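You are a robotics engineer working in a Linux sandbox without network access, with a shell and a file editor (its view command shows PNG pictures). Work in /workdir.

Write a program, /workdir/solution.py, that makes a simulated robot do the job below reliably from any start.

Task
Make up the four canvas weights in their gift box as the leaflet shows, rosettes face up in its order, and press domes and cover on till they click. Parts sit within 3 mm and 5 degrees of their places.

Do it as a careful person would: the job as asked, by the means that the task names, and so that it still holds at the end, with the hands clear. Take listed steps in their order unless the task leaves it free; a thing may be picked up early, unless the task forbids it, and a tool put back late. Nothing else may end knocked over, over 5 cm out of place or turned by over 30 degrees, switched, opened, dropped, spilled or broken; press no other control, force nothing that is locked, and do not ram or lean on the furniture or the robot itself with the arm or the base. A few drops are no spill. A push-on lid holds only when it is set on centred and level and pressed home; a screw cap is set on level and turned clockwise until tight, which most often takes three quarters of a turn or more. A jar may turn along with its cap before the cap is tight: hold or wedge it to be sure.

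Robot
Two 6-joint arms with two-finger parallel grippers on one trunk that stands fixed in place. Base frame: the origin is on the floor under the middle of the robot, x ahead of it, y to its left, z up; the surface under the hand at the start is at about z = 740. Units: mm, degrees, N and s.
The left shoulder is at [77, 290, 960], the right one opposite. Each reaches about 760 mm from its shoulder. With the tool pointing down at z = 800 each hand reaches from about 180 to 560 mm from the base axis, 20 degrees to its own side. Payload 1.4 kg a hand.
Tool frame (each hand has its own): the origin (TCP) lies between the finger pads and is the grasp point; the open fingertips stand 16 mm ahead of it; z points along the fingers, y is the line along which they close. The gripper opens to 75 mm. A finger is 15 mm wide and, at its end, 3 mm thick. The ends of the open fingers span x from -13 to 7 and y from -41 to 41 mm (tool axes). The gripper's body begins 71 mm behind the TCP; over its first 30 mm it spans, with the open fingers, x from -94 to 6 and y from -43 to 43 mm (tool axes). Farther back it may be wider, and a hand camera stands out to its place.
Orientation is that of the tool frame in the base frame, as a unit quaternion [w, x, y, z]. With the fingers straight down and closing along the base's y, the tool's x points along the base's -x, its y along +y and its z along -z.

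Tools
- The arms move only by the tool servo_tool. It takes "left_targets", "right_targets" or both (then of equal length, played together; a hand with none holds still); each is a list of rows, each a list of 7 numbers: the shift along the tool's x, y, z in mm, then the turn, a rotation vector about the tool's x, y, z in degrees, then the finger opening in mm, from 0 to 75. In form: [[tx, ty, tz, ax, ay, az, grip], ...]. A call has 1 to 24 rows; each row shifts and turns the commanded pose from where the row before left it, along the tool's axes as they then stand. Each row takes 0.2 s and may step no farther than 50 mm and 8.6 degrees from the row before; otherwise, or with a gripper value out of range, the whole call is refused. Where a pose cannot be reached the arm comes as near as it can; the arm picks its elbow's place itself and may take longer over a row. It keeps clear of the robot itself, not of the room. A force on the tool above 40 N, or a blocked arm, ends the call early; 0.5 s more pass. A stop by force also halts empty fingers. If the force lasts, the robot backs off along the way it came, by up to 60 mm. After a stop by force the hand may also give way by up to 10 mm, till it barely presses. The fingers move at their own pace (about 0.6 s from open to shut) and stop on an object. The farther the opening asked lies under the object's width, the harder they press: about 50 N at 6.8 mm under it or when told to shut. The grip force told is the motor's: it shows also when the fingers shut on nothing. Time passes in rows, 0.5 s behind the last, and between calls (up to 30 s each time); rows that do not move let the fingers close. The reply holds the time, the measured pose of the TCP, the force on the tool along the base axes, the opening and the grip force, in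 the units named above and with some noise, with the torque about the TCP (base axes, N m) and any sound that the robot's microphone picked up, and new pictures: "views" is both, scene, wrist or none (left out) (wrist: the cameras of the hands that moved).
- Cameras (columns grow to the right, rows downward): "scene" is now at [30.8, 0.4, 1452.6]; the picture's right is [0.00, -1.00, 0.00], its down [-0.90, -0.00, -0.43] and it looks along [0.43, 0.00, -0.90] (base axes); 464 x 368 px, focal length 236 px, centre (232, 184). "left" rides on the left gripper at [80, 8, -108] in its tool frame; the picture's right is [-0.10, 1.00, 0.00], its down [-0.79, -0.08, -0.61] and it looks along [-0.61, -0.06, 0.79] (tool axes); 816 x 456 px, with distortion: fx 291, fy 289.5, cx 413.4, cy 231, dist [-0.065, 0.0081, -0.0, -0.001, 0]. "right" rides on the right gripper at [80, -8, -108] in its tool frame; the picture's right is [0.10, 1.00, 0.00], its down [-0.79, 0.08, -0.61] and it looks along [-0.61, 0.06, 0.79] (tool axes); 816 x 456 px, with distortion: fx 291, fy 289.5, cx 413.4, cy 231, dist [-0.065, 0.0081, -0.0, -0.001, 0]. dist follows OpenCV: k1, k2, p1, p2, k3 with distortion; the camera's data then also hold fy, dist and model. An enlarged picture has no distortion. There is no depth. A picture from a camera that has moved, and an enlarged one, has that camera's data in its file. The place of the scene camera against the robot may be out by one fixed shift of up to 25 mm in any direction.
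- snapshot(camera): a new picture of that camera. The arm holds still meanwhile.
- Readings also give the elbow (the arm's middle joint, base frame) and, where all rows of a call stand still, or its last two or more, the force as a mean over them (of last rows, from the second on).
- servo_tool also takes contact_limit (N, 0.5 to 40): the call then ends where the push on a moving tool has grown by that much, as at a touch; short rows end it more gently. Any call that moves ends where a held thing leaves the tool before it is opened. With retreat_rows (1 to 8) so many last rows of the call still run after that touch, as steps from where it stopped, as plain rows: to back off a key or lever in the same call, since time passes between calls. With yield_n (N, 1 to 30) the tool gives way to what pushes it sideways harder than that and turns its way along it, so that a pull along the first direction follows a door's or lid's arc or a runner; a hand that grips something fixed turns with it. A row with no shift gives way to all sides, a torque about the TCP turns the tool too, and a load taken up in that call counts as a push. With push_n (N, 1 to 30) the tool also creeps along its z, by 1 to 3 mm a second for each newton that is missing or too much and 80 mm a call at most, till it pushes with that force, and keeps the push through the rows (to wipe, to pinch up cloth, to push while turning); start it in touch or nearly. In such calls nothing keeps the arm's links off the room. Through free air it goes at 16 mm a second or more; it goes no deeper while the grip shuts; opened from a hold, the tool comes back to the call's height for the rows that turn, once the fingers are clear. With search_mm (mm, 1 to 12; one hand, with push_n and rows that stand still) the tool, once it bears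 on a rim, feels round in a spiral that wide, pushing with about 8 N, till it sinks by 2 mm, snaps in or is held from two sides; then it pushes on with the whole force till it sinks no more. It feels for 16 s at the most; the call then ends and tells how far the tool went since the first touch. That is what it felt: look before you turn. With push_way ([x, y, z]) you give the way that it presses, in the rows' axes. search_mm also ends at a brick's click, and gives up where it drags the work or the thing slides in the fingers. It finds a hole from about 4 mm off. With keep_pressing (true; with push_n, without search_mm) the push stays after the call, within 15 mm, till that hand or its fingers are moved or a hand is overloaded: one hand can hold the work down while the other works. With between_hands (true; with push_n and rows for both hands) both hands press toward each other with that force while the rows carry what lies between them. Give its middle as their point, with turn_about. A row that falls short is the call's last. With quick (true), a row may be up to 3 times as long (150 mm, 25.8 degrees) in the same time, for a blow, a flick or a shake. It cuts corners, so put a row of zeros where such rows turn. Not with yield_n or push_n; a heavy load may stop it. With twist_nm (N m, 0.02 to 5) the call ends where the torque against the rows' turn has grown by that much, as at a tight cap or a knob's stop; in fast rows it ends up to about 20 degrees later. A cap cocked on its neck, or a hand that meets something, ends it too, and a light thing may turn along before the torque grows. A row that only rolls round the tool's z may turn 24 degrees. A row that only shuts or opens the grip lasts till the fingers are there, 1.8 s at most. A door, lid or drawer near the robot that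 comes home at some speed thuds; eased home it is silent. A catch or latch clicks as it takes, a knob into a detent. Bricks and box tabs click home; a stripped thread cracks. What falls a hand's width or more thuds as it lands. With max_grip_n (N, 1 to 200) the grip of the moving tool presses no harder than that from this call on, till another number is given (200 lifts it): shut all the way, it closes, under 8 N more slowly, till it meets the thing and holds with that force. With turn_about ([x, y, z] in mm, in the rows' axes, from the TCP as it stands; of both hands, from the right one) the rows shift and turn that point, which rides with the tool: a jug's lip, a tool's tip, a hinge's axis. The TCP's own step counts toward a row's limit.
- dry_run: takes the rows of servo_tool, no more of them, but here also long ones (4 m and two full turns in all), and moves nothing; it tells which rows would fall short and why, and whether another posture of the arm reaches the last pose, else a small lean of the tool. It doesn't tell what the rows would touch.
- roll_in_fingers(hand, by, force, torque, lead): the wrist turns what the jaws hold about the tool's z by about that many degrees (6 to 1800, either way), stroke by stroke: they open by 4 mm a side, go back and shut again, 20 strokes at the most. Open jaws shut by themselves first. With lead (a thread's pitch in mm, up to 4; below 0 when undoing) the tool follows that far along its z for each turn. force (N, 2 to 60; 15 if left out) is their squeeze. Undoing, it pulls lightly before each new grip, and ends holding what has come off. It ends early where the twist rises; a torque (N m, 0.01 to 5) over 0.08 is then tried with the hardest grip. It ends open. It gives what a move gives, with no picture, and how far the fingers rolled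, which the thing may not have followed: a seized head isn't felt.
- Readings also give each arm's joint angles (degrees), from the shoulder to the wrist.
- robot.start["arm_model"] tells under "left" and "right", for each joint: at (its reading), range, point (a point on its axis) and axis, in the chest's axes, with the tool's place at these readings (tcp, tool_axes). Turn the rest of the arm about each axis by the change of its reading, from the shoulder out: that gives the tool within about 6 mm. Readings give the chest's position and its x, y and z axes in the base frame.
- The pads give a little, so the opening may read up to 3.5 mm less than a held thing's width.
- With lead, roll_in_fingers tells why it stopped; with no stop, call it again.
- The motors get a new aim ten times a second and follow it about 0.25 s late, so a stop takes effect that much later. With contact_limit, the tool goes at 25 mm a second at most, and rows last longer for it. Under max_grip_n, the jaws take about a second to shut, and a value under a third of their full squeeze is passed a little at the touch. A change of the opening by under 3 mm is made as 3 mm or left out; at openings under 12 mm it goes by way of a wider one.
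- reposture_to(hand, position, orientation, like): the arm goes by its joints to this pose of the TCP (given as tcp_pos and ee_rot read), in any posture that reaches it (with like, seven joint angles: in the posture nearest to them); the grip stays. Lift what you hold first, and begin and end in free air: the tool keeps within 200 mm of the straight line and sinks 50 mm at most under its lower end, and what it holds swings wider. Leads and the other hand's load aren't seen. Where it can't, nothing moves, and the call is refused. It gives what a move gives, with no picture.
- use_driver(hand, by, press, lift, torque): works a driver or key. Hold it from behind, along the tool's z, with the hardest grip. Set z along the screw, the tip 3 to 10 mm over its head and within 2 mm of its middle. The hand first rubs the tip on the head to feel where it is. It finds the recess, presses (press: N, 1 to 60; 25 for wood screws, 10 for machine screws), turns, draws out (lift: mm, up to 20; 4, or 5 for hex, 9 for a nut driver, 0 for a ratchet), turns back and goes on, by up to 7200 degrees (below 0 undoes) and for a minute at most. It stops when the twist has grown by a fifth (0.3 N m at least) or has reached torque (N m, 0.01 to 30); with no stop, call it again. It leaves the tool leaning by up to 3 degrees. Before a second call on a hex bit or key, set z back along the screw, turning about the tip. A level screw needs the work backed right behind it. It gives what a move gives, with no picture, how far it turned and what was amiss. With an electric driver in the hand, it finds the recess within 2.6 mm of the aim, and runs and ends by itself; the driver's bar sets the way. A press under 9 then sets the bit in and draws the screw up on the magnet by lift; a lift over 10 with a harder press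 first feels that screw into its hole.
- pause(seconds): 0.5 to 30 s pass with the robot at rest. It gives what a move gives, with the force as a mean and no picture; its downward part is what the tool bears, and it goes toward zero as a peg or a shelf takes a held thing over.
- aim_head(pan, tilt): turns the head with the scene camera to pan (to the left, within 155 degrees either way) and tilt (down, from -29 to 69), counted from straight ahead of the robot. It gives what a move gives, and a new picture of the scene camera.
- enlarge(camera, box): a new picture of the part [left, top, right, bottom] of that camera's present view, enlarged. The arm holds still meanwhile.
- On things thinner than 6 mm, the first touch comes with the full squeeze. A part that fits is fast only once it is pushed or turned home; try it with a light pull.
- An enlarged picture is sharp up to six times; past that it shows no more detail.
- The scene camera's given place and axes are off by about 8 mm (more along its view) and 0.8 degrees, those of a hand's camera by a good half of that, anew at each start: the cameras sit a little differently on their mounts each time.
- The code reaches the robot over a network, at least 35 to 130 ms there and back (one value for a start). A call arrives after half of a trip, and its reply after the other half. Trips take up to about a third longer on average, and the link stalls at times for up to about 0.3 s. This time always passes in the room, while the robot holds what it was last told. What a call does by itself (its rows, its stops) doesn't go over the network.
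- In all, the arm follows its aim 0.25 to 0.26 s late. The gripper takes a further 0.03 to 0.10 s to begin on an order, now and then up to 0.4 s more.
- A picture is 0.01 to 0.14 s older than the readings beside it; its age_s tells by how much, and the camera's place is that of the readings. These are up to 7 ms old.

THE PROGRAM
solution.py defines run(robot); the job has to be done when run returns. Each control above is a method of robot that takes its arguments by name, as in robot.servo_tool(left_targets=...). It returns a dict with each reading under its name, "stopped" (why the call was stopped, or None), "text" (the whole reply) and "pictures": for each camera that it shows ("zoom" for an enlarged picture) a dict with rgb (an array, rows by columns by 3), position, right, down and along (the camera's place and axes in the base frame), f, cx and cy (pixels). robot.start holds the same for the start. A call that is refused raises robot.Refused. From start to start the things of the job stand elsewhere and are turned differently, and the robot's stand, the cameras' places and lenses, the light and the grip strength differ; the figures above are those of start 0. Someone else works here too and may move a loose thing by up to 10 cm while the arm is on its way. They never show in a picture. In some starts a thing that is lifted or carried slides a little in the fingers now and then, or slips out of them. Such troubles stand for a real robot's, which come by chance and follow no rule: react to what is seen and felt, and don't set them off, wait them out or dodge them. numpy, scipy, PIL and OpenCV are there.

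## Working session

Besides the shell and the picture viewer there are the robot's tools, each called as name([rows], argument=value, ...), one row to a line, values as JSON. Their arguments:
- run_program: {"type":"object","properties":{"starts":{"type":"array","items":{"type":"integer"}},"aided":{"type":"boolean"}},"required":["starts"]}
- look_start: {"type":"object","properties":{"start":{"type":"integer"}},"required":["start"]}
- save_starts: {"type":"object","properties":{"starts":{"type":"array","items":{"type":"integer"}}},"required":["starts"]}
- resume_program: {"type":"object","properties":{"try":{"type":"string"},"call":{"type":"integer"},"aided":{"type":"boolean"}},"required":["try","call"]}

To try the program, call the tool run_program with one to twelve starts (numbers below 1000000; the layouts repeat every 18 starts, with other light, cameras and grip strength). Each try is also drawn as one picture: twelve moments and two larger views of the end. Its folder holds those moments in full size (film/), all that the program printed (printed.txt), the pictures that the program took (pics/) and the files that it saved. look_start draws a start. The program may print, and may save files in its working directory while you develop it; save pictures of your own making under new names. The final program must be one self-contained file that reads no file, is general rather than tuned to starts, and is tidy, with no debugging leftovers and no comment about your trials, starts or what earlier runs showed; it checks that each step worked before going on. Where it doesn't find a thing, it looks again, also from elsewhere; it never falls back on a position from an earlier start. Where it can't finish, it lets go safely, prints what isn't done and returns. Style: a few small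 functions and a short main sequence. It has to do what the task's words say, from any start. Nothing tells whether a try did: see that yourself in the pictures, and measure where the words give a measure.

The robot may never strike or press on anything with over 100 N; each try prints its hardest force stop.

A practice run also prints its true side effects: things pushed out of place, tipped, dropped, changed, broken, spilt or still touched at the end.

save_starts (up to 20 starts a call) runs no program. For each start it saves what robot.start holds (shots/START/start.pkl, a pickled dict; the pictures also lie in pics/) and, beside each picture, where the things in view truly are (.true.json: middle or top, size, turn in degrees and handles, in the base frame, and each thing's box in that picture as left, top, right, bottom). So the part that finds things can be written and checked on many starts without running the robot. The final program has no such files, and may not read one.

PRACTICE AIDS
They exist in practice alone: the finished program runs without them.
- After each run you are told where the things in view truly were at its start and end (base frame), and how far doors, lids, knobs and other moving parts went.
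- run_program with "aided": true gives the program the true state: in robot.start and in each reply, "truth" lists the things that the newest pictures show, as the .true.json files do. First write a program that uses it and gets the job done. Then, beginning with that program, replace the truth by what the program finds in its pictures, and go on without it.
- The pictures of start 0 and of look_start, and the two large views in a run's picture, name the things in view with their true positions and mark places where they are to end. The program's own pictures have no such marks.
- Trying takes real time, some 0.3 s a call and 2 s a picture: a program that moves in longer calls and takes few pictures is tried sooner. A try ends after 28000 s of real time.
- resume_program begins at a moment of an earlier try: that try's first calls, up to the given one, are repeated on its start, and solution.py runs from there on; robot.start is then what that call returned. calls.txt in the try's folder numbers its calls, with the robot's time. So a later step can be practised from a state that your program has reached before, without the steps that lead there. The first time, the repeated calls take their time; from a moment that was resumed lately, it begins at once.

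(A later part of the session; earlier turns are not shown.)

```bash
cd /workdir && cat src/f_table.py
```

```text
# ---------------------------------------------------------------- what lies on the table

# grip, leeway: height of the fingertips above the foot and how far it may be out; seat: height of the foot in the box;
# rim: how far above its seat the foot meets the part below it; floor: where the fingertips would meet that part;
# play: how far off centre it may be let go; proud, lean: how far it may seem to stand up and lean when it is in;
# least: lowest score that counts as a find.
Kind = namedtuple("Kind", "shape count radius height grip leeway seat rim floor play proud lean least")
KINDS = {"cover": Kind(COVER, 1, 30, COVER_SIZE[2], 45, 2, 8, 8, 16, 0.8, 10, 4.5, 0.38),
         **dict.fromkeys(COLOURS, Kind(DISC, 1, 18.5, 6, -1.5, 0.8, 26, 4, 30.6, 0.8, 3.6, 4.5, 0.7)),
         "shell": Kind(SHELL, 4, 24, 20, 4.5, 1.5, 10, 6, 16, 0.8, 2, 4.5, 0.75),
         "dome": Kind(DOME, 4, 24, 18.5, 2.5, 1.2, 26, 4, 27, 0.8, 3, 4.5, 0.45),
         "slug": Kind(SLUG, 4, 15, 12, 3.5, 1.2, 14, 11, 30, 0.45, 4, 9, 0.25)}
Plan = namedtuple("Plan", "cost arm tilt azimuth")
TILTS = (0, 10, -12, 20, -24, 28, -32, 35, 41)
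DROP = 1.8
STAND = 14.0
GRIP = 20
CARRY = TABLE + 62


class Part:
    def __init__(self, name, T):
        self.name, self.kind, self.T = name, KINDS[name], T

    def askew(self):
        return lean_of(self.T) > 6

    def beside(self, points, frame=np.eye(4)):
        """How far these points lie outside its outline, and how far above its top."""
        X = apply(inv(frame @ self.T), points)
        half, radius = (np.array(COVER_SIZE[:2]) / 2, 0) if self.name == "cover" else (0, self.kind.radius)
        return norm(np.maximum(abs(X[..., :2]) - half, 0), axis=-1) - radius, X[..., 2] - self.kind.height


class Table:
    """Where the box, the leaflet and the loose parts are, what is in the box, and where a part was sought in vain."""

    def __init__(self, robot):
        self.robot = robot
        self.head = self.correction = self.box = self.box_seen = self.leaflet = self.chart = None
        self.loose, self.placed, self.blanks, self.vacated = [], [], [], []

    def aim_head(self, tilt):
        self.head, self.correction = View(self.robot.aim_head(pan=0, tilt=tilt)["pictures"]["scene"]), np.eye(4)

    def head_pictures(self):
        tiles = [np.array([x, y, TABLE]) + list(product((-165, 165), (-150, 150), (0, 20)))
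                 for x in (310, 610) for y in (-405, -135, 135, 405)]
        return [self.robot.enlarge(camera="scene", box=self.head.frame(tile))["pictures"]["zoom"] for tile in tiles]

    def head_view(self, arm=None):
        """The head camera's picture of the box and what is above it, its pose set right by the box that it shows.
        With no arm in the way, the box is sought afresh."""
        if arm is None:
            self.box_seen = inv(self.correction) @ self.box
        corners = apply(self.box_seen, list(product((-135, 135), (-47, 47), (0, 85))))
        picture = self.robot.enlarge(camera="scene", box=self.head.frame(corners))["pictures"]["zoom"]
        view = View(picture, self.box @ inv(self.box_seen))
        if arm:
            arm.masked(view, FINGER_PARTS + BODY_PARTS)
        poses = self.box @ variations((9, 9, 0, 0, 0, 2), (1, 1, 1, 1, 1, 0.5))
        T, support = match(view, self.assembly(), poses, (5, 5, 0.1 if arm else 2, 0.1, 0.1, 1), count=2)
        note(head=support, by=twist(inv(self.box) @ T)[[0, 1, 5]])  #D
        if support > 0.4:
            self.box_seen, view.T = self.box_seen @ inv(self.box) @ T, self.box @ inv(T) @ view.T
        return view

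    def elbow_in_sight(self, arm, goal):
        """How far the elbow of an arm at goal juts into the head camera's view of the box."""
        elbow, eye = arm.chain(arm.joints_for(goal, arm.guess(goal))[0])[1][2], self.head.T[:3, 3]
        sight = self.box[:3, 3] - eye
        return max(0, 140 - norm(np.cross(elbow - eye, sight)) / norm(sight))

    def head_chart(self, pictures):
        return Map([View(picture, self.correction) for picture in pictures], (150, -550), (790, 550))

    def assembly(self):
        """The box with all that is in it, as one shape."""
        return joined([(BOX, np.eye(4))] + [(part.kind.shape, part.T) for part in self.placed])

    def track_box(self, view, others=()):
        """Brings the box's pose up to date from a view in which it lies near where it was."""
        shape, spread = self.assembly(), (3, 3, 2, 0.4, 0.4, 1)
        T, support = match(view, shape, self.box @ variations((4, 4, 3, 0, 0, 1), 1), spread, others, count=2)
        if support < 0.6:
            poses = T @ variations((12, 12, 3.6, 0, 0, 4), (1.2, 1.2, 1.2, 1, 1, 1))
            T, support = match(view, shape, poses, spread, others, 1.2)
        note(box=support, moved=(T - self.box)[:3, 3])  #D
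        if support < 0.45:
            raise Trouble("the box is not where it was")
        self.box = T

    def track_shell(self, view, pocket, others):
        """Measures where the shell stands in its pocket, in which it has some play."""
        shell = self.shell_in(pocket)
        if shell:
            others = [*others, *((part.kind.shape, self.box @ part.T) for part in self.placed if part is not shell)]
            T, support = fit(view, SHELL, self.box @ shell.T, (1, 1, 0.2, 0.2, 0.2, 0.01), others, (1.2, 0.8, 0.5))
            shift = (inv(self.box) @ T)[:2, 3] - (pocket, 0)
            note(shell=shift, s=support)  #D
            if support > 0.55 and norm(shift) < 2.5:
                shell.T[:2, 3] = shift + (pocket, 0)

    def find_leaflet(self, chart):
        score, yaws = chart.votes(LEAFLET, 0, np.arange(-30, 31, 2), 2)
        found = chart.peaks(score * (chart.ground[..., 0] > self.box[0, 3] + 60), 0.3, 0, yaws)
        self.leaflet = found[0][1] if found else None

    def off_leaflet(self, chart):
        if self.leaflet is None:
            return chart.free
        x, y, _ = chart.local(self.leaflet)
        return chart.free * ((x < -5) | (abs(y) > 225 + x / 3))

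    def find_parts(self, chart, names=KINDS):
        """The missing parts that the chart shows outside the box."""
        x, y, _ = chart.local(self.box)
        vacant, found = self.off_leaflet(chart) * ((abs(x) > 118) | (abs(y) > 30)), []
        for name in filter(self.missing, names):
            z, yaws = STAND * (name in COLOURS), None
            if name == "cover":
                score, yaws = chart.votes(COVER, 0, np.arange(0, 180, 3), 2, cv2.erode(vacant, np.ones((15, 15)))[..., None])
            else:
                score = find_round(chart, name, z) * vacant
                for part in self.loose + found:
                    score *= part.beside(chart.ground)[0] > 8
            found += [Part(name, T) for _, T in chart.peaks(score, KINDS[name].least, z, yaws)[:self.missing(name)]]
        return found

    def clearance(self, points, without=()):
        """How far these points keep from the things on the table."""
        X = apply(inv(self.box), points)
        spaces = [(norm(np.maximum(abs(X[:, :2]) - (118, 30), 0), axis=1), X[:, 2] - 16)]
        spaces += [part.beside(points, self.box) for part in self.placed if part not in without]
        spaces += [part.beside(points) for part in self.loose if part not in without]
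        gaps = [np.maximum(outside, 2 * above + 8).min() for outside, above in spaces]
        if self.leaflet is not None:
            x, y, z = apply(inv(self.leaflet), points).T
            gaps.append(np.maximum(0.4 * z - x, abs(y) - 225).min() - 5)
        return min(gaps)

    def cost(self, arm, goal, opening, without=()):
        """How awkward it is for the arm to come down to goal with its fingers so wide."""
        points = apply(goal, hand_points(opening))
        gap = self.clearance(points, without)
        if gap < 3 or points[-45:, 2].min() < TABLE + 15:
            return np.inf
        cost = arm.strain(goal) + 0.5 * max(0, 14 - gap)
        return cost if cost == np.inf or arm.strain(raised(goal, CARRY + 5 - goal[2, 3])) < np.inf else np.inf

    def opening(self, kind, foot):
        return min(75, 2 * kind.radius + (9 if self.on_box(foot) else 18))

    def grip_at(self, arm, tilt, kind, T, without=()):
        """The easiest way for an arm at this tilt to have its fingers round a part at T; if it leans, they close across the lean."""
        foot = T[:3, 3]
        hosts = [part for part in self.placed if norm((self.box @ part.T)[:2, 3] - foot[:2]) < 15]
        bearing = azimuth_of(foot - arm.pivots[0])
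        rolls = (-108, *range(-90, 91, 15), 108)
        if lean_of(T) > 6:
            rolls = [(azimuth_of(T[:3, 2]) - bearing + turn + 180) % 360 - 180 for turn in (-15, 0, 15, 165, 180, 195)]
        cost, roll = min((self.cost(arm, hand_pose(foot + UP * kind.grip, bearing + roll, tilt), self.opening(kind, foot),
                                    [*without, *hosts]), roll) for roll in rolls)
        return Plan(cost, arm, tilt, bearing + roll)

    def on_box(self, point):
        return (abs(apply(inv(self.box), point)[:2]) < (125, 40)).all()

    def plan(self, arms, part, foot=None, relay=np.inf):
        """The easiest grip of a part with which it can be carried to foot. One that takes it part of the way costs relay more."""
        best = Plan(np.inf, None, 0, 0)
        for tilt, arm in product(TILTS, arms):
            if best.cost < 0.1 * abs(tilt):
                break
            plan = self.grip_at(arm, tilt, part.kind, part.T, [part])
            cost = plan.cost + 0.1 * abs(tilt)
            if cost < best.cost and foot is not None:
                cost += min(relay, self.grip_at(arm, tilt, part.kind, pose(foot), [part]).cost)
            if cost < best.cost:
                best = plan._replace(cost=cost)
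        return best

    def access(self, arms, part):
        """The easiest way to bring a hand over a part in the box; the hand that is there already is preferred."""
        arms = sorted(arms, key=lambda arm: norm(arm.tip[:3, 3] - self.box[:3, 3]))
        plan = self.plan(arms[:1], part)
        if plan.cost > 6:
            other = self.plan(arms[1:], part)
            plan = other if other.cost + 6 < plan.cost else plan
        if plan.arm is None:
            raise Trouble("the box is out of reach")
        return plan

    def free_spots(self):
        """Bare places on the table, nearest to the box first."""
        bare = self.chart.share("grey", 0, 45, 0)
        spots = [np.array([x, y, TABLE]) for x, y in product(range(240, 541, 30), range(-300, 301, 30))]
        spots = [spot for spot in spots if sample(bare, self.chart.project(spot)[None, None]) > 0.95] + self.vacated
        spots = [spot for spot in spots if self.clearance(spot[None]) > 42]
        return sorted(spots, key=lambda spot: norm(spot - self.box[:3, 3]))

    def seat(self, name, pocket):
        """Where a part belongs, in the frame of the box: in the pocket, or on the shell that stands in it."""
        shell = self.shell_in(pocket)
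        return pose((*(shell.T[:2, 3] if shell else (pocket, 0)), KINDS[name].seat))

    def cover_seat(self):
        return self.box @ pose(UP * KINDS["cover"].seat)

    def over_seat(self, name, pocket):
        """Where the foot of a part first meets its seat."""
        return (self.box @ self.seat(name, pocket))[:3, 3] + UP * KINDS[name].rim

    def shell_in(self, pocket):
        return next((part for part in self.placed if part.name == "shell" and abs(part.T[0, 3] - pocket) < 10), None)

    def lying(self, name):
        return [part for part in self.loose if part.name == name]

    def missing(self, name):
        """How many parts of this name are neither known to lie loose nor in their places."""
        return max(0, KINDS[name].count - sum(part.name == name for part in self.loose + self.placed))
```

```bash
cd /workdir && cat src/d_arm.py
```

```text
# ---------------------------------------------------------------- arms

JOINTS = [0, 1, 3, 4, 5, 6]
TIP = pose((1, 0, 16))
CAMERA = np.array([79.0, 0.0, -124.0])
MARGINS = np.array([(2, -2), (2, -2), (18, -2), (2, -2), (2, -2), (2, -2)])
SLACK = np.array([0.35, 0.75, 0.5, 0.3, 0.45, 0.45])
GIVE = np.array([0.75, 0.85, 0.75, 3.8, 5.0, 5.0])
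FINGER_PARTS = ([(-6, 0, 1), (6, 0, 1), (6, 3.5, 1), (-32, 0, -29), (8, 0, -29), (8, 8.5, -29)],
                [(-32, 0, -29), (8, 0, -29), (8, 8.5, -29), (-75, 0, -80), (15, 0, -80), (15, 45, -80)])
BODY_PARTS = (list(product((-94, 8), (-32, 25), (-80, -125))), list(product((-84, -4), (-32, 10), (-125, -260))))
HAND_BALLS = np.array([(x, side * y, z, radius) for side in (-1, 1)
                       for x, y, z, radius in ((83, 9, -135, 26), (-17, 32, -59, 43), (-79, 44, -80, 30), (0, 36, -15, 18))])


def beam_gap(tip):
    """How far a hand keeps from the beam on which the two arms stand."""
    x, y, z = apply(tip, HAND_BALLS[:, :3]).T
    beyond = np.c_[x - 154, abs(y) - 422, abs(z - 829) - 23]
    return (norm(beyond.clip(0), axis=1) + beyond.max(1).clip(None, 0) - HAND_BALLS[:, 3]).min()


class Arm:
    """One arm. Poses are those of the fingertips, corrected for the errors of the joint readings."""

    def __init__(self, robot, side):
        self.robot, self.side, self.sign = robot, side, 1 if side == "left" else -1
        model, chest = robot.start["arm_model"][side], pose(robot.start["chest position"])
        chest[:3, :3] = np.transpose(robot.start["chest axes"])
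        self.zero, self.limits = np.array(model["at"])[JOINTS], np.array(model["range"])[JOINTS]
        self.pivots = apply(chest, model["point"])[JOINTS]
        self.axes = np.array([axis / norm(axis) for axis in np.array(model["axis"])[JOINTS] @ chest[:3, :3].T])
        self.tool = chest @ pose(model["tcp"], Rotation.from_matrix(np.transpose(model["tool_axes"])).as_rotvec(degrees=True))
        self.offsets, self.stand, self.mount = np.zeros(6), np.eye(4), np.eye(4)
        self.snaps, self.shunned = 0, []
        self.take(robot.start)
        self.command, self.opening = self.read, 75
        self.lens, self.first_read, self.white = robot.start["pictures"][side], self.read, None

    def take(self, reply):
        """Keeps the readings of a reply."""
        self.reply = reply
        self.snaps += any(word in str(reply.get("heard")) for word in ("snap", "click"))
        if extra(reply): note(**extra(reply))  #D
        self.read = pose(reply[self.side + "_tcp_pos"],
                         Rotation.from_quat(np.roll(reply[self.side + "_ee_rot"], -1)).as_rotvec(degrees=True))
        self.q = self.solve(self.read, np.array(reply[self.side + "_joint angles"])[JOINTS])[0]
        self.width, self.force = reply[self.side + "_grip_width"], np.array(reply[self.side + "_force"])

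    def chain(self, q):
        """The tool's pose at these joint angles, with the joints' pivots and axes."""
        T, pivots, axes = np.eye(4), [], []
        for pivot, axis, angle in zip(self.pivots, self.axes, q - self.zero):
            pivots.append(apply(T, pivot))
            axes.append(T[:3, :3] @ axis)
            step = pose(turn=axis * angle)
            step[:3, 3] = pivot - step[:3, :3] @ pivot
            T = T @ step
        return T @ self.tool, np.array(pivots), np.array(axes)

    def solve(self, goal, q, offsets=0):
        """The joint angles, from q on, that bring the tool nearest to goal, and by how much they miss it."""
        for _ in range(30):
            T, pivots, axes = self.chain(q + offsets)
            miss = np.r_[goal[:3, 3] - T[:3, 3], 200 * np.radians(twist(goal @ inv(T))[3:])]
            if norm(miss) < 0.02:
                break
            slopes = np.c_[np.cross(axes, T[:3, 3] - pivots), 200 * axes]
            step = np.degrees(slopes @ np.linalg.solve(slopes.T @ slopes + 25 * np.eye(6), miss))
            q = np.clip(q + step / max(1, abs(step).max() / 25), *self.limits.T)
        return q, norm(miss)

    def joints_for(self, goal, q=None):
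        return self.solve(inv(self.stand) @ goal @ inv(TIP), self.q if q is None else q, self.offsets)

    def tip_at(self, q):
        return self.stand @ self.chain(q + self.offsets)[0] @ TIP

    @property
    def tip(self):
        return self.tip_at(self.q)

    @property
    def lead(self):
        """How far the command is ahead of each joint."""
        return self.solve(self.command, self.q)[0] - self.q

    def strain(self, goal):
        """How awkward it is to reach goal: 0 is easy, infinite is out of reach or against the robot itself.
        Poses near those in which a step has failed count as harder."""
        shoulder, roughly = self.pivots[0, :2], inv(self.stand) @ goal
        if norm(roughly[:2, 3] - shoulder) > 680 or beam_gap(roughly) < -20:
            return np.inf
        q, miss = self.joints_for(goal, self.guess(goal))
        read = self.chain(q)[0] @ TIP
        room, gap = min((q - self.limits[:, 0]).min(), (self.limits[:, 1] - q).min()), beam_gap(read)
        if miss > 0.3 or room < 4 or gap < 8 or not 28 < q[2] < 145 or norm(apply(read, CAMERA)[:2] - shoulder) < 104:
            return np.inf
        failures = sum(norm(twist(inv(T) @ goal) / (60, 60, 60, 7, 7, 25)) < 1 for T in self.shunned)
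        elbow = max(0, 0.15 * (60 - q[2]), 0.3 * (q[2] - 118))
        return elbow + 0.3 * max(0, 12 - room) + 0.2 * max(0, 25 - gap) + 0.01 * abs(q[5]) + 4 * failures

    # ---- moving

    def play(self, postures, **options):
        """Commands the joints through these postures."""
        rows = []
        for q in postures:
            goal = self.chain(np.clip(q, *(self.limits + MARGINS).T))[0]
            step = twist(inv(self.command) @ goal)
            count = int(max(norm(step[:3]) / 45, norm(step[3:]) / 8)) + 1
            for left in range(count, 0, -1):
                following = between(self.command, goal, 1 / left)
                rows.append([*map(float, twist(inv(self.command) @ following)), float(self.opening)])
                self.command = following
        for first in range(0, len(rows), 24):
            self.take(self.robot.servo_tool(**{self.side + "_targets": rows[first:first + 24]}, **options))
            reason = self.reply["stopped"] or next((key for key in self.reply if "out of reach" in key), None)
            if reason:
                self.shunned.append(self.tip_at(postures[-1]))
                self.anchor(self.read)
                raise Trouble(f"the {self.side} arm stopped: {reason}")

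    def anchor(self, command):
        """Commands a pose close by outright, since the steps of the rows add up to an error. A refusal does no harm."""
        self.command = command
        orientation = np.roll(Rotation.from_matrix(command[:3, :3]).as_quat(), 1)
        try:
            self.take(self.robot.reposture_to(hand=self.side, position=command[:3, 3].tolist(), orientation=orientation.tolist(),
                                              like=self.reply[self.side + "_joint angles"]))
        except self.robot.Refused:
            note("REFUSED")  #D
            pass

    def glide(self, *goals, step=30, **options):
        """Moves along straight lines through the goals, leading each joint by the slack of its friction."""
        q, here, postures = self.q, self.tip, []
        lead = np.clip(self.lead, -SLACK, SLACK)
        for goal in goals:
            way = twist(inv(here) @ goal)
            count = int(max(norm(way[:3]) / step, norm(way[3:]) / 7)) + 1
            for k in range(1, count + 1):
                following = self.joints_for(between(here, goal, k / count), q)[0]
                lead = np.clip(lead + (following - q) * SLACK / 0.06, -SLACK, SLACK)
                q = following
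                postures.append(q + lead)
            here = goal
        self.play(postures, **options)

    def travel(self, goal, height):
        """Rises to height, swings over by the joints, clear of the beam, and comes down to goal."""
        ends = [T.copy() for T in (self.tip, goal)]
        for T in ends:
            T[2, 3] = max(T[2, 3], height)
        first = self.joints_for(ends[0])[0]
        last = self.joints_for(ends[1], self.guess(ends[1]))[0]
        way = []
        for q in np.linspace(first, last, int(abs(last - first).max() / 6) + 2):
            T = self.tip_at(q)
            up = max(0, height - T[2, 3])
            way.append(pose((max(0, 15 - beam_gap(raised(self.chain(q)[0] @ TIP, up))), 0, up)) @ T)
        self.glide(*way, goal, step=40)
        self.anchor(self.command)

    def guess(self, goal):
        """A posture with the elbow up from which to solve for goal."""
        bearing = azimuth_of(goal[:3, 3] - self.pivots[0])
        roll = (azimuth_of(-goal[:3, 0]) - bearing + 180) % 360 - 180
        return np.clip([-bearing, 35, 75, 65, 90, roll], *self.limits.T)

    def settle(self, goal, within=(1.0, 1.0), points=((0, 0, 0),)):
        """Goes to goal until these points of the hand lie within so much of their places (sideways, in height).
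        False if something is in the way."""
        for _ in range(10):
            miss = apply(goal, points) - apply(self.tip, points)
            sideways, height = norm(miss[:, :2], axis=1).max(), miss[:, 2].mean()
            if sideways < within[0] and abs(height) < within[1]:
                return True
            if max(sideways, abs(height)) > 6:
                self.glide(raised(goal, 2 * (height < -6)), step=8)
            elif (abs(self.lead) > SLACK + 1.3)[2:].any():
                return False
            else:
                self.nudge(apply(self.tip, points), np.r_[miss[:, :2].ravel(), height * (abs(height) > within[1] / 2)])
        return max(sideways, abs(height)) < 3

    def nudge(self, points, shifts):
        """Shifts points of the hand sideways and their middle in height, by elbow and wrist, which have the least play."""
        _, pivots, axes = self.chain(self.q + self.offsets)
        moves = np.radians(np.cross(axes[2:], points[:, None] - pivots[2:]))
        slopes = np.vstack([*moves[..., :2].transpose(0, 2, 1), moves[..., 2].mean(0)])
        first = self.q + self.lead
        last = first + np.r_[0, 0, np.linalg.solve(slopes.T @ slopes + 0.03 * np.eye(4), slopes.T @ shifts)]
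        self.play([(first + last) / 2, last])

    def lean_on(self, goals, force, aside=0):
        """Commands the soft joints beyond these poses, so that the tips pass through them pushing down with force, and aside."""
        q, postures = self.q, []
        for goal in goals:
            q = self.joints_for(goal, q)[0]
            T, pivots, axes = self.chain(q)
            torques = np.cross(axes, (T @ TIP)[:3, 3] - pivots) @ (aside - force * UP) / 1000
            postures.append(q + GIVE * torques + SLACK * np.clip(5 * torques, -1, 1))
        self.play(postures)

    def grip(self, opening, force=200):
        """Opens or shuts the fingers."""
        self.opening = opening
        self.take(self.robot.servo_tool(**{self.side + "_targets": [[0.0] * 6 + [float(opening)]]}, max_grip_n=force))

    def release(self):
        """Opens the fingers a little and draws them back."""
        self.grip(min(75, self.width + 10))
        self.glide(self.tip @ pose(-30 * UP), step=8)

    def rise(self, by):
        self.glide(raised(self.tip, by), step=8)

    def park(self):
        goal = hand_pose((100, 560 * self.sign, 965), 80 * self.sign, 0)
        if norm(self.tip[:3, 3] - goal[:3, 3]) > 30:
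            try:
                self.travel(goal, TABLE + 75)
            except Trouble:
                self.anchor(goal @ inv(TIP))

    # ---- seeing

    @property
    def correction(self):
        """From where the camera of this hand is said to be to where it is."""
        return self.tip @ self.mount @ inv(self.read @ TIP)

    def look(self, points=None):
        """A picture of the hand's camera, enlarged on these points."""
        if points is None:
            picture = self.robot.snapshot(camera=self.side)["pictures"][self.side]
        else:
            box = View(self.lens, self.correction @ self.read @ inv(self.first_read)).frame(points)
            picture = self.robot.enlarge(camera=self.side, box=box)["pictures"]["zoom"]
        before = self.tip  #D
        self.read = camera_pose(picture) @ inv(camera_pose(self.lens)) @ self.first_read
        self.q = self.solve(self.read, self.q)[0]
        note(crept=norm((self.tip - before)[:3, 3]))  #D
        return self.masked(View(picture, self.correction, self.white), FINGER_PARTS)

    def masked(self, view, parts):
        for part, side in product(parts, (-1, 1)):
            view.hide(apply(self.tip, (np.array(part) + [0, self.width / 2, 0]) * [1, side, 1]))
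        return view

    def find_fingers(self):
        """Learns from the fingertips in its picture how the camera sits on the hand."""
        view = self.look(apply(self.tip, list(product((-14, 14), (-55, 55), (-25, 12)))))
        view.free[:] = 1
        fingers = finger_outline(self.width)
        seen, support = match(view, fingers, self.tip @ variations((12, 9, 14, 0, 0, 0), 1), (5, 5, 5, 0.3, 0.3, 0.5))
        if support > 0.6:
            self.mount = inv(seen) @ self.tip @ self.mount
        return support > 0.6

    def calibrate(self, sights, box, box_spread):
        """Fits joint offsets and stand so that all sights (joints, box as seen from the tips) show one level box."""
        def misses(x):
            self.offsets, self.stand = x[:6], pose(x[6:9], [*x[9:11], 0])
            found = box @ pose([*x[11:13], 0], UP * x[13])
            seen = [twist(inv(found) @ self.tip_at(q) @ T) / (1, 1, 1, 0.4, 0.25, 0.2) for q, T in sights]
            return np.r_[np.ravel(seen), x / (0.7, 0.7, 0.7, 4, 4, 4, 8, 8, 8, 0.7, 0.7, box_spread, box_spread, 5)]
        result = least_squares(misses, np.zeros(14), loss="soft_l1", f_scale=2)
        misses(result.x)
        return box @ pose([*result.x[11:13], 0], UP * result.x[13])


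def hand_points(opening):
    """Points on the outside of a hand, in the frame of its fingertips."""
    sections = ((0, -5, 5, 3), (-8, -12, 6, 4), (-16, -20, 6, 6), (-24, -27, 7, 7), (-32, -34, 7, 10), (-45, -48, 8, 18), (-60, -65, 10, 28))
    fingers = [(x, side * (opening / 2 + y), z) for z, back, front, thick in sections
               for x in np.linspace(back, front, 6) for y in (0, thick) for side in (-1, 1)]
    body = list(product((-96, -45, 12), (-55, 0, 55), (-87, -150, -240)))
    camera = CAMERA + np.array(list(product((-20, 0, 20), (-30, 0, 30), (-20, 20))))
    return np.vstack([fingers, body, camera])


def around(point, radius, below=0, above=20):
    """The corners of a block round a point."""
    return np.array(point) + list(product((-radius, radius), (-radius, radius), (-below, above)))
```

```bash
cd /workdir && cat src/i_round.py
```

```text
# ---------------------------------------------------------------- shells, slugs, discs and domes

def install(job, name, pocket):
    """One go at getting a round part into its place. True once it is seen to sit there."""
    table = job.table
    if not job.load:
        if (job.brought or table.missing(name)) and confirm(job, name, pocket):
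            table.placed.append(Part(name, table.seat(name, pocket)))
            return True
        fetch(job, name, pocket)
    return deliver(job, pocket)


def fetch(job, name, pocket):
    """Picks up a part of this name: one that has gone astray on the box, else the one that lies toward the pocket."""
    table, goal = job.table, job.table.over_seat(name, pocket)
    parts = sorted(job.search(name), key=lambda part: part.T[1, 3])
    parts = [part for part in parts if table.on_box(part.T[:3, 3])] or parts
    rank = sum(table.over_seat(name, x)[1] < goal[1] for x in POCKETS if x > pocket)
    part = parts[min(rank, len(parts) - 1)]
    plan = table.plan(job.arms, part, goal, relay=15)
    note("==", name, pocket, plan.arm and plan.arm.side, plan.cost, plan.tilt, int(plan.azimuth), end=True)  #D
    if plan.arm is None:
        job.doubt(part, "is out of reach")
    pick(job, plan, part)


def pick(job, plan, part):
    """Grips a part and lifts it."""
    table, arm, kind = job.table, job.use(plan.arm), part.kind

    def hand(height):
        return hand_pose(part.T[:3, 3] + UP * height, plan.azimuth, plan.tilt)
    on_box = table.on_box(part.T[:3, 3])
    floor = table.box[2, 3] + kind.floor if on_box else TABLE
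    dip = 5.5 * np.sin(np.radians(abs(plan.tilt)))
    grip = max(kind.grip + dip / 2, floor + 0.5 + dip - part.T[2, 3])
    arm.opening = table.opening(kind, part.T[:3, 3])
    arm.travel(hand(kind.height + 20), CARRY)
    job.find_again(arm, part, 5 if on_box else 18)
    arm.settle(hand(kind.height + 6), (3, 3))
    for _ in range(3):
        arm.settle(hand(grip), (1.5, kind.leeway))
        job.find_again(arm, part, 3)
        miss = (arm.tip - hand(grip))[:3, 3]
        if norm(miss[:2]) < 2.5 and abs(miss[2]) < kind.leeway + 0.4:
            break
    if norm(miss[:2]) > 4 or abs(miss[2]) > kind.leeway + 1.2:
        raise Trouble(f"the fingers do not get round the {part.name} part")
    note(miss=miss)  #D
    job.lift(arm, part, Load)
    job.load.measure()


def deliver(job, pocket):
    """Lets the carried part into its seat, or sets it down where it can be gripped better."""
    load, table = job.load, job.table
    part, kind, arm = load.part, load.part.kind, job.use(load.arm)
    plan = table.grip_at(arm, load.tilt, kind, pose(table.over_seat(part.name, pocket)))
    load.tries += 1
    if plan.cost > 15 or load.tries > 2 or load.overhang() > 6:
        return set_down(job, table.over_seat(part.name, pocket))

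    def place(height):
        """The pose of the part at this height over the rim of its seat, or as low as the fingertips allow."""
        lowest = kind.floor + 1 + load.overhang() - kind.seat - kind.rim
        return pose(table.over_seat(part.name, pocket) + UP * max(height, lowest), UP * plan.azimuth)
    job.brought = True
    arm.travel(load.hand(place(18)), CARRY)
    for attempt in range(9):
        view = arm.look(around(place(0)[:3, 3], 50, 15, 25))
        load.measure(view)
        table.track_box(view, load.shapes())
        table.track_shell(view, pocket, load.shapes())
        miss = (load.T - place(DROP))[:3, 3]
        note(miss=miss, end=True); show(view, load.shapes() + [(table.assembly(), table.box)], "lower")  #D
        if norm(miss[:2]) < kind.play + 0.1 * attempt and miss[2] < 0.6 + 0.2 * attempt:
            return job.let_go()
        if not arm.settle(load.hand(place(DROP)), (kind.play - 0.1, 0.8), [load.held[:3, 3]]):
            note("BLOCKED")  #D
            arm.rise(7)
    raise Trouble(f"the {part.name} part does not come to rest over its seat")


def set_down(job, goal=None):
    """Puts the carried part on a bare place from which it can be brought to goal."""
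    load, table, options = job.load, job.table, []
    tilt = np.clip(load.tilt, min(TILTS), max(TILTS))
    for spot in table.free_spots():
        plan = table.grip_at(load.arm, tilt, load.part.kind, pose(spot))
        if plan.cost < np.inf:
            onward = 0 if goal is None else table.plan(job.arms, Part(load.part.name, pose(spot)), goal).cost
            options.append((plan.cost + min(onward, 50), *spot, plan.azimuth))
        if options and (min(options)[0] < 2 or len(options) > 10):
            break
    if not options:
        raise Trouble(f"there is no room to set the {load.part.name} part down")
    _, *spot, azimuth = min(options)
    note("== down", np.array(spot), min(options)[0], end=True)  #D
    hand = hand_pose(spot, azimuth, tilt)
    hand[:3, 3] += spot - (hand @ load.held)[:3, 3]
    lowest = apply(hand, [*apply(load.held, load.part.kind.shape.points), (-6, 0, 0), (6, 0, 0)])[:, 2].min()
    hand = raised(hand, TABLE + 1 - lowest)
    load.arm.travel(raised(hand, 12), CARRY)
    load.arm.settle(hand, (3, 1.2))
    load.check()
    table.loose.append(Part(load.part.name, pose(spot)))
    job.let_go()


def confirm(job, name, pocket):
    """Sees to it that a part lying at its seat sits home in it. False if there is none, or if it has to be gripped anew."""
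    table, kind = job.table, KINDS[name]
    plan = table.access(job.arms, Part(name, pose(table.over_seat(name, pocket))))
    arm = job.use(plan.arm)

    def hand(T, height=0):
        return hand_pose(apply(T, UP * kind.height) + UP * height, plan.azimuth, plan.tilt)
    for attempt in range(4):
        arm.opening = 75
        above = hand(table.box @ table.seat(name, pocket), 24)
        arm.travel(above, above[2, 3] if norm(arm.tip[:2, 3] - above[:2, 3]) < 20 else CARRY)
        T = inspect(table, arm, name, pocket)
        if T is None:
            job.account_for(name)
            return False
        seat = table.box @ table.seat(name, pocket)
        astray = inv(seat) @ T
        if name == "dome" and job.snaps() > job.heard:
            return True
        way = heading(azimuth_of((seat - T)[:3, 3]))
        if norm(astray[:2, 3]) < 2.5 and astray[2, 3] < kind.proud and lean_of(astray) < kind.lean:
            if name != "dome" or press_home(arm, hand(T)):
                return True
        elif attempt == 3 or norm(astray[:2, 3]) > 6:
            break
        elif name == "slug" and attempt > 0 and lean_of(astray) > kind.lean:
            uphill = -heading(azimuth_of(T[:3, 2]))
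            rock(arm, pose(11.5 * uphill) @ hand(T, 4.5) @ pose((-4.5 * np.sign(plan.tilt), 0, 0)), uphill)
        else:
            rub(arm, pose(-19 * way * (name == "shell")) @ hand(T), way * (3 + norm(astray[:2, 3])))
    if name == "slug" and astray[2, 3] < 8:
        raise Trouble("a slug is wedged in its shell")
    table.loose.append(Part(name, T))
    return False


def inspect(table, arm, name, pocket):
    """The pose of the part that lies in or by this seat, or None."""
    view = arm.look(around(table.over_seat(name, pocket), 50, 15, 25))
    table.track_box(view, [(KINDS[name].shape, table.box @ table.seat(name, pocket))])
    return part_at_seat(view, name, table.box @ table.seat(name, pocket), [(table.assembly(), table.box)])


def part_at_seat(view, name, seat, others):
    """The pose of a part of this name that the view shows in the seat, else caught on its rim, else near it; or None."""
    shape, rim, spread = KINDS[name].shape, KINDS[name].rim, (2, 2, 2, 4, 4, 0.01)
    above = raised(seat, 0.75 * rim)
    caught = above @ variations((8, 8, 0.6 * rim, 12, 12, 0), (1, 1, 0.2 * rim, 6, 6, 1))
    if name == "slug":
        shape, spread = SLUG_FACE, (0.7, 0.7, 0.5, 3, 3, 0.01)
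        caught = np.array([seat @ pose(11 * UP, 19 * heading(azimuth)) @ pose(-6 * UP) for azimuth in range(0, 360, 5)])
    best = (0.0, None)
    for poses, step, doubt, enough in ((seat @ variations((1, 1, 0, 0, 0, 0), 1), 1, 0, 2), (caught, 1, 0.07, 1.75),
                                       (above @ variations((18, 18, 6, 32, 32, 0), (1.5, 1.5, 2, 8, 8, 1)), 1.5, 0.14, 1.45)):
        if best[0] > enough:
            break
        T, support = match(view, shape, poses, spread, others, step, 6 if doubt else 1)
        looks = likeness(view, name, T)
        note("RES", twist(inv(seat) @ T)[:5], support, looks)  #D
        if support + looks - doubt > best[0] and support > 0.45 and looks > 0.5:
            best = (support + looks - doubt, T)
    note(end=True); show(view, [(shape, seat if best[1] is None else best[1]), others[0]], "res")  #D
    return best[1]
```

```bash
cd /workdir && cat src/g_job.py src/h_load.py
```

```text
# ---------------------------------------------------------------- getting ready

def box_on_chart(chart, shape, before=np.eye(4)):
    """The box's pose on a chart of the head camera, the same way round as before, or None."""
    box = find_box(chart)
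    if box is None:
        return None
    box = box @ pose(turn=UP * 180 * (box[:3, 0] @ before[:3, 0] < 0))
    poses = box @ variations((24, 24, 30, 0, 0, 2), (1.5, 1.5, 10, 1, 1, 1))
    return match(chart, shape, poses, (10, 10, 15, 0.5, 0.5, 2), step=2, count=1, reaches=(3, 2, 2, 2))[0]


def box_shift(before, after):
    return norm(apply(after, BOX.points) - apply(before, BOX.points), axis=1).max()


def colour_order(chart, box):
    """The colours of the dots in the pockets, which are those of the leaflet's rosettes."""
    shares = [{colour: chart.tinted(colour, apply(box, circle(7, 10, x)[:, :3])) for colour in COLOURS} for x in POCKETS]
    return max(permutations(COLOURS), key=lambda order: sum(share[colour] for share, colour in zip(shares, order)))


def box_by_dots(view, box, order):
    """The box's pose from its coloured dots, in a view that may be some degrees out."""
    chart = Map([view], box[:2, 3] - 190, box[:2, 3] + 190)
    dots, pixels = [], []
    for colour, x in zip(order, POCKETS):
        for _, T in chart.peaks(chart.share(colour, 0, 12, 10) * (chart.share("navy", 17, 26, 12) > 0.4), 0.55, 10)[:1]:
            dots.append((x, 0, 10))
            pixels.append(view.project(T[:3, 3]))
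    if len(dots) < 3:
        return None

    def misses(x):
        return np.r_[(view.project(apply(box @ pose(x[:3], x[3:]), dots)) - pixels).ravel() / 3, x / (15, 15, 15, 2.5, 2.5, 2.5)]
    x = least_squares(misses, np.zeros(6), loss="soft_l1").x
    return box @ pose(x[:3], x[3:])


def lookout(arm, table, point, roll, tilt):
    """A pose well above the table from which the hand's camera faces the point, or None."""
    azimuth = azimuth_of(point - arm.pivots[0]) + roll
    for distance in (230, 280, 330):
        T = hand_pose((0, 0, 0), azimuth, tilt)
        T[:3, 3] = point + 35 * heading(azimuth) - apply(T, CAMERA + distance * np.array([-0.61, 0, 0.79]))
        T[2, 3] = max(T[2, 3], TABLE + 75)
        if arm.strain(T) < 6 and table.clearance(apply(T, hand_points(75))) > 30:
            return T
    return None


def calibrate(arm, table, order, trust):
    """Looks at the box from several sides to learn the errors of the arm's readings."""
    sights, fingers = [], False
    for roll, tilt in ((0, 10), (45, 0), (25, 25), (-25, 25), (-45, 0), (0, -10), (20, 5), (-20, 5)):
        goal = lookout(arm, table, table.box[:3, 3], roll, tilt)
        if goal is None or fingers and len(sights) > 5:
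            continue
        arm.travel(goal, TABLE + 75)
        fingers = fingers or arm.find_fingers()
        view = arm.look(apply(table.box, list(product((-160, 160), (-70, 70), (0, 16)))))
        arm.white = view.table_colour() if arm.white is None else arm.white
        box = box_by_dots(view, table.box, order) if fingers else None
        if box is None:
            continue
        poses = box @ variations((3, 3, 9, 4, 0, 0), (1.5, 1.5, 1.5, 2, 1, 1))
        box, support = match(view, BOX, poses, (20, 20, 20, 4, 4, 4), step=1.5, reaches=(3, 2, 1.5, 1, 0.7, 0.5))
        note(sup=support); show(view, [(BOX, box)], "cal")  #D
        if support > 0.6:
            sights.append((arm.q, inv(arm.tip) @ box))
            table.box = arm.calibrate(sights, table.box, trust)
    note(arm.side, off=arm.offsets, stand=twist(arm.stand), mount=twist(arm.mount), end=True)  #D
    return len(sights) > 2


def locate(table, arm, part, reach):
    """Measures a loose part that lies within reach of where it is thought to be. False if it is not there."""
    shape, others = part.kind.shape, [(table.assembly(), table.box)]
    if part.name == "cover":
        view = arm.look(apply(part.T, COVER_BLOCK))
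        poses = part.T @ variations((reach, reach, 3, 0, 0, reach / 3), (1, 1, 1, 1, 1, 0.5))
        part.T, support = match(view, shape, poses, (3, 3, 2, 0.5, 0.3, 1))
        note(sup=support, end=True); show(view, [(COVER, part.T)], "cover")  #D
        return support > 0.42
    view = arm.look(around(part.T[:3, 3], part.kind.radius + reach + 8))
    lean, T, support = 3 if part.askew() else 0.3, part.T, 0
    for drop in (0, STAND / 2, STAND) if part.name in COLOURS and reach > 5 else (0,):
        if support < 0.75:
            poses = raised(part.T, -drop) @ variations((reach, reach, min(reach, 4), 0, 0, 0), 1)
            T, support = best_of([(T, support), match(view, shape, poses, (3, 3, 1.5, lean, lean, 0.01), others)])
    looks = likeness(view, part.name, T)
    note(loc=(T - part.T)[:3, 3], z=T[2, 3] - TABLE, sup=support, looks=looks); show(view, [(shape, T)], part.name, others)  #D
    if support + 0.2 * looks > 0.65:
        part.T = T if part.askew() else level(T)
    return support + 0.2 * looks > 0.65


class Job:
    def __init__(self, robot):
        self.arms = [Arm(robot, side) for side in ("left", "right")]
        self.table = Table(robot)
        self.order = self.load = self.heard = self.brought = None

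    def use(self, arm):
        """Takes every other arm out of the way."""
        for other in self.arms:
            if other is not arm:
                other.park()
        return arm

    def get_ready(self):
        """Finds the box, reads its order of colours, calibrates the arms and maps the table."""
        table = self.table
        self.use(None)
        for tilt in (60, 60, 55, 65, 60):
            table.aim_head(tilt)
            chart = table.head_chart(table.head_pictures())
            before = box_on_chart(chart, BOX)
            if before is None:
                continue
            self.order, table.box = colour_order(chart, before), level(before, TABLE)
            note(self.order, before[:3, 3], end=True)  #D
            table.find_leaflet(chart)
            arms = sorted(self.arms, key=lambda arm: norm(arm.pivots[0, :2] - before[:2, 3]))
            done = all(calibrate(self.use(arm), table, self.order, trust) for arm, trust in zip(arms, (30, 0.5)))
            self.use(None)
            pictures = table.head_pictures()
            seen = box_on_chart(table.head_chart(pictures), BOX, before)
            if done and seen is not None and box_shift(before, seen) < 3:
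                table.correction = level(table.box) @ inv(level(seen))
                return self.map_table(table.head_chart(pictures))
        raise Trouble("the cameras do not make out the box")

    def map_table(self, chart):
        table = self.table
        table.chart, table.loose, table.vacated = chart, [], []
        table.find_leaflet(chart)
        table.loose = [part for part in table.find_parts(chart) if sum(norm(part.T[:2, 3] - blank) < 20 for blank in table.blanks) < 2]
        table.head_view()
        note("map", " ".join("%s%d,%d" % (p.name[:2], *p.T[:2, 3]) for p in table.loose), end=True)  #D

    def survey(self):
        """Maps the table anew with the arms out of the way."""
        table = self.table
        self.use(None)
        chart = table.head_chart(table.head_pictures())
        seen = box_on_chart(chart, table.assembly(), table.box)
        note(BOX=None if seen is None else (seen - table.box)[:3, 3])  #D
        if seen is not None and box_shift(table.box, seen) > 5:
            table.box = level(seen, TABLE)
        self.map_table(chart)

    def account_for(self, name):
        if self.table.missing(name):
            self.survey()

    def search(self, name):
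        """The loose parts of this name. If none is known, the hands' cameras look over the table for one."""
        table = self.table
        for arm, (x, y) in product(self.arms, ((330, 20), (300, 300), (560, 350), (580, 60))):
            point = np.array([x, y * arm.sign, TABLE])
            goal = None if table.lying(name) else lookout(arm, table, point, 0, 10)
            if goal is not None:
                self.use(arm).travel(goal, TABLE + 75)
                chart = Map([arm.look()], point[:2] - 220, point[:2] + 220)
                table.loose += [part for part in table.find_parts(chart, [name])
                                if locate(table, arm, part, 12) and not table.on_box(part.T[:3, 3])]
                note("SEARCH", " ".join("%s%d,%d" % (p.name[:2], *p.T[:2, 3]) for p in table.lying(name)), end=True)  #D
        if not table.lying(name):
            raise Trouble(f"no {name} part is in sight")
        return table.lying(name)

    def find_again(self, arm, part, reach):
        """Measures a loose part anew."""
        if not locate(self.table, arm, part, reach):
            self.doubt(part, "is not where it was")

    def doubt(self, part, reason):
        """Gives up this go at a part. A place that has failed twice is left off the map."""
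        self.table.blanks.append(part.T[:2, 3])
        raise Trouble(f"the {part.name} part {reason}")

    def free_hands(self):
        """Opens fingers that have shut on nothing or lost their part. False while a part is carried."""
        if self.load and self.load.in_fingers():
            return False
        self.load = None
        for arm in self.arms:
            if arm.opening == 0:
                arm.release()
        return True

    def persist(self, rounds, step, *details):
        """Repeats a step until it reports that its part is home. After trouble it takes stock as soon as the hands are free."""
        trouble, self.heard, self.brought = None, self.snaps(), False
        for _ in range(rounds):
            try:
                if self.free_hands() and trouble:
                    self.survey()
                    trouble = None
                if step(self, *details):
                    return
            except (Trouble, self.table.robot.Refused) as error:
                note("TROUBLE", error, end=True)  #D
                trouble = error
                for arm in self.arms:
                    arm.shunned.append(arm.tip)
        raise Trouble(trouble or "a part does not get into its place")

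    def snaps(self):
        return sum(arm.snaps for arm in self.arms)

    def lift(self, arm, part, holder):
        """Shuts the fingers on a part and lifts it a little."""
        arm.anchor(arm.read)
        arm.grip(0, GRIP)
        note(w=arm.width, end=True)  #D
        load = holder(arm, part)
        load.check()
        self.load = load
        self.table.loose.remove(part)
        if part.name not in COLOURS:
            self.table.vacated.append(np.r_[part.T[:2, 3], TABLE])
        arm.glide(raised(arm.tip, 15), step=5)
        load.check()

    def let_go(self):
        arm, self.load = self.load.arm, None
        arm.release()


# ---------------------------------------------------------------- holding and pressing

class Load:
    """A round part between the fingers; held is its pose in the frame of the fingertips."""

    def __init__(self, arm, part):
        self.arm, self.part, self.tries = arm, part, 0
        T = inv(arm.tip) @ part.T
        self.held = pose(T[:3, 3] * (1, 0, 1), (0, np.degrees(np.arctan2(T[0, 2], T[2, 2])), 0))

    @property
    def T(self):
        return self.arm.tip @ self.held

    @property
    def tilt(self):
        """The tilt of the hand at which the part is level."""
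        return np.degrees(np.arctan2(self.held[2, 0], -self.held[2, 2]))

    def hand(self, T):
        """The pose of the fingertips that puts the part at T."""
        return T @ inv(self.held)

    def overhang(self):
        """How far the fingertips reach below the part's foot."""
        return -apply(inv(self.held), [(-6, 0, 0), (6, 0, 0)])[:, 2].min()

    def shapes(self):
        return [(self.part.kind.shape, self.T)]

    def in_fingers(self):
        return abs(self.arm.width + 1 - 2 * self.part.kind.radius) < 3.5

    def check(self):
        if not self.in_fingers():
            raise Trouble(f"the {self.part.name} part is not in the fingers")

    def measure(self, view=None):
        """Measures how the part sits between the fingers."""
        self.check()
        shape = self.part.kind.shape
        view = view or self.arm.look(around(self.T[:3, 3], 40, 10, 25))
        best = (self.T, 0.0)
        for reach in ((3, 1, 4, 0, 6, 0), (14, 0, 14, 0, 42, 0)):
            if best[1] < 0.7:
                poses = self.T @ variations(reach, (1, 1, 1, 1, 3, 1))
                best = best_of([best, match(view, shape, poses, (2, 0.4, 2, 0.4, 3, 0.01), count=5)])
        note(held=twist(inv(self.T) @ best[0])[[0, 1, 2, 4]], sup=best[1])  #D
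        if best[1] < 0.4:
            show(view, [(shape, best[0])], "lost")  #D
            raise Trouble(f"the {self.part.name} part cannot be made out in the fingers")
        self.held = inv(self.arm.tip) @ best[0]


def touch(arm, goal):
    """Sets the fingertips lightly on something."""
    arm.anchor(arm.read)
    arm.grip(12)
    arm.settle(raised(goal, 6), (1.5, 2.5))
    arm.lean_on([raised(goal, 3), goal, goal], 4)


def rub(arm, goal, way):
    """Slides what lies under the fingertips along this way."""
    touch(arm, goal)
    arm.lean_on([pose(way * share) @ goal for share in (0.3, 0.6, 0.9, 1.2, 1.4, 1.4)], 4)
    note("rub", way, arm.tip[:3, 3] - goal[:3, 3], arm.force, end=True)  #D
    arm.rise(20)


def draw_back(arm, goal):
    """Eases a push and lifts the fingertips off."""
    arm.lean_on([goal] * 2, 2)
    arm.glide(raised(goal, 25), step=8)


def press_home(arm, goal):
    """Presses on a part harder and harder until it clicks. False if it does not."""
    snaps = arm.snaps
    touch(arm, goal)
    for force in range(8, 33, 3):
        if arm.snaps == snaps:
            arm.lean_on([goal] * 3, force)
            note(force, arm.force[2])  #D
    note(arm.tip[:3, 3] - goal[:3, 3], end=True)  #D
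    draw_back(arm, goal)
    return arm.snaps > snaps


def rock(arm, goal, way):
    """Sets shut fingers on the high edge of a wedged part and draws it along this way until it rocks upright."""
    arm.grip(0, 10)
    arm.settle(raised(goal, 5), (1.5, 2))
    arm.settle(raised(goal, 1), (0.8, 1))
    arm.lean_on([goal] * 2, 4)
    first = arm.tip
    for aside in (1, 2, 3, 3.5, 4, 4.5, 5, 5.5, 6):
        if norm((arm.tip - first)[:3, 3]) < 6.5:
            arm.lean_on([goal] * 2, 6, aside * way)
            note(aside)  #D
    note("rock", arm.tip[:3, 3] - goal[:3, 3], end=True)  #D
    draw_back(arm, goal)
```

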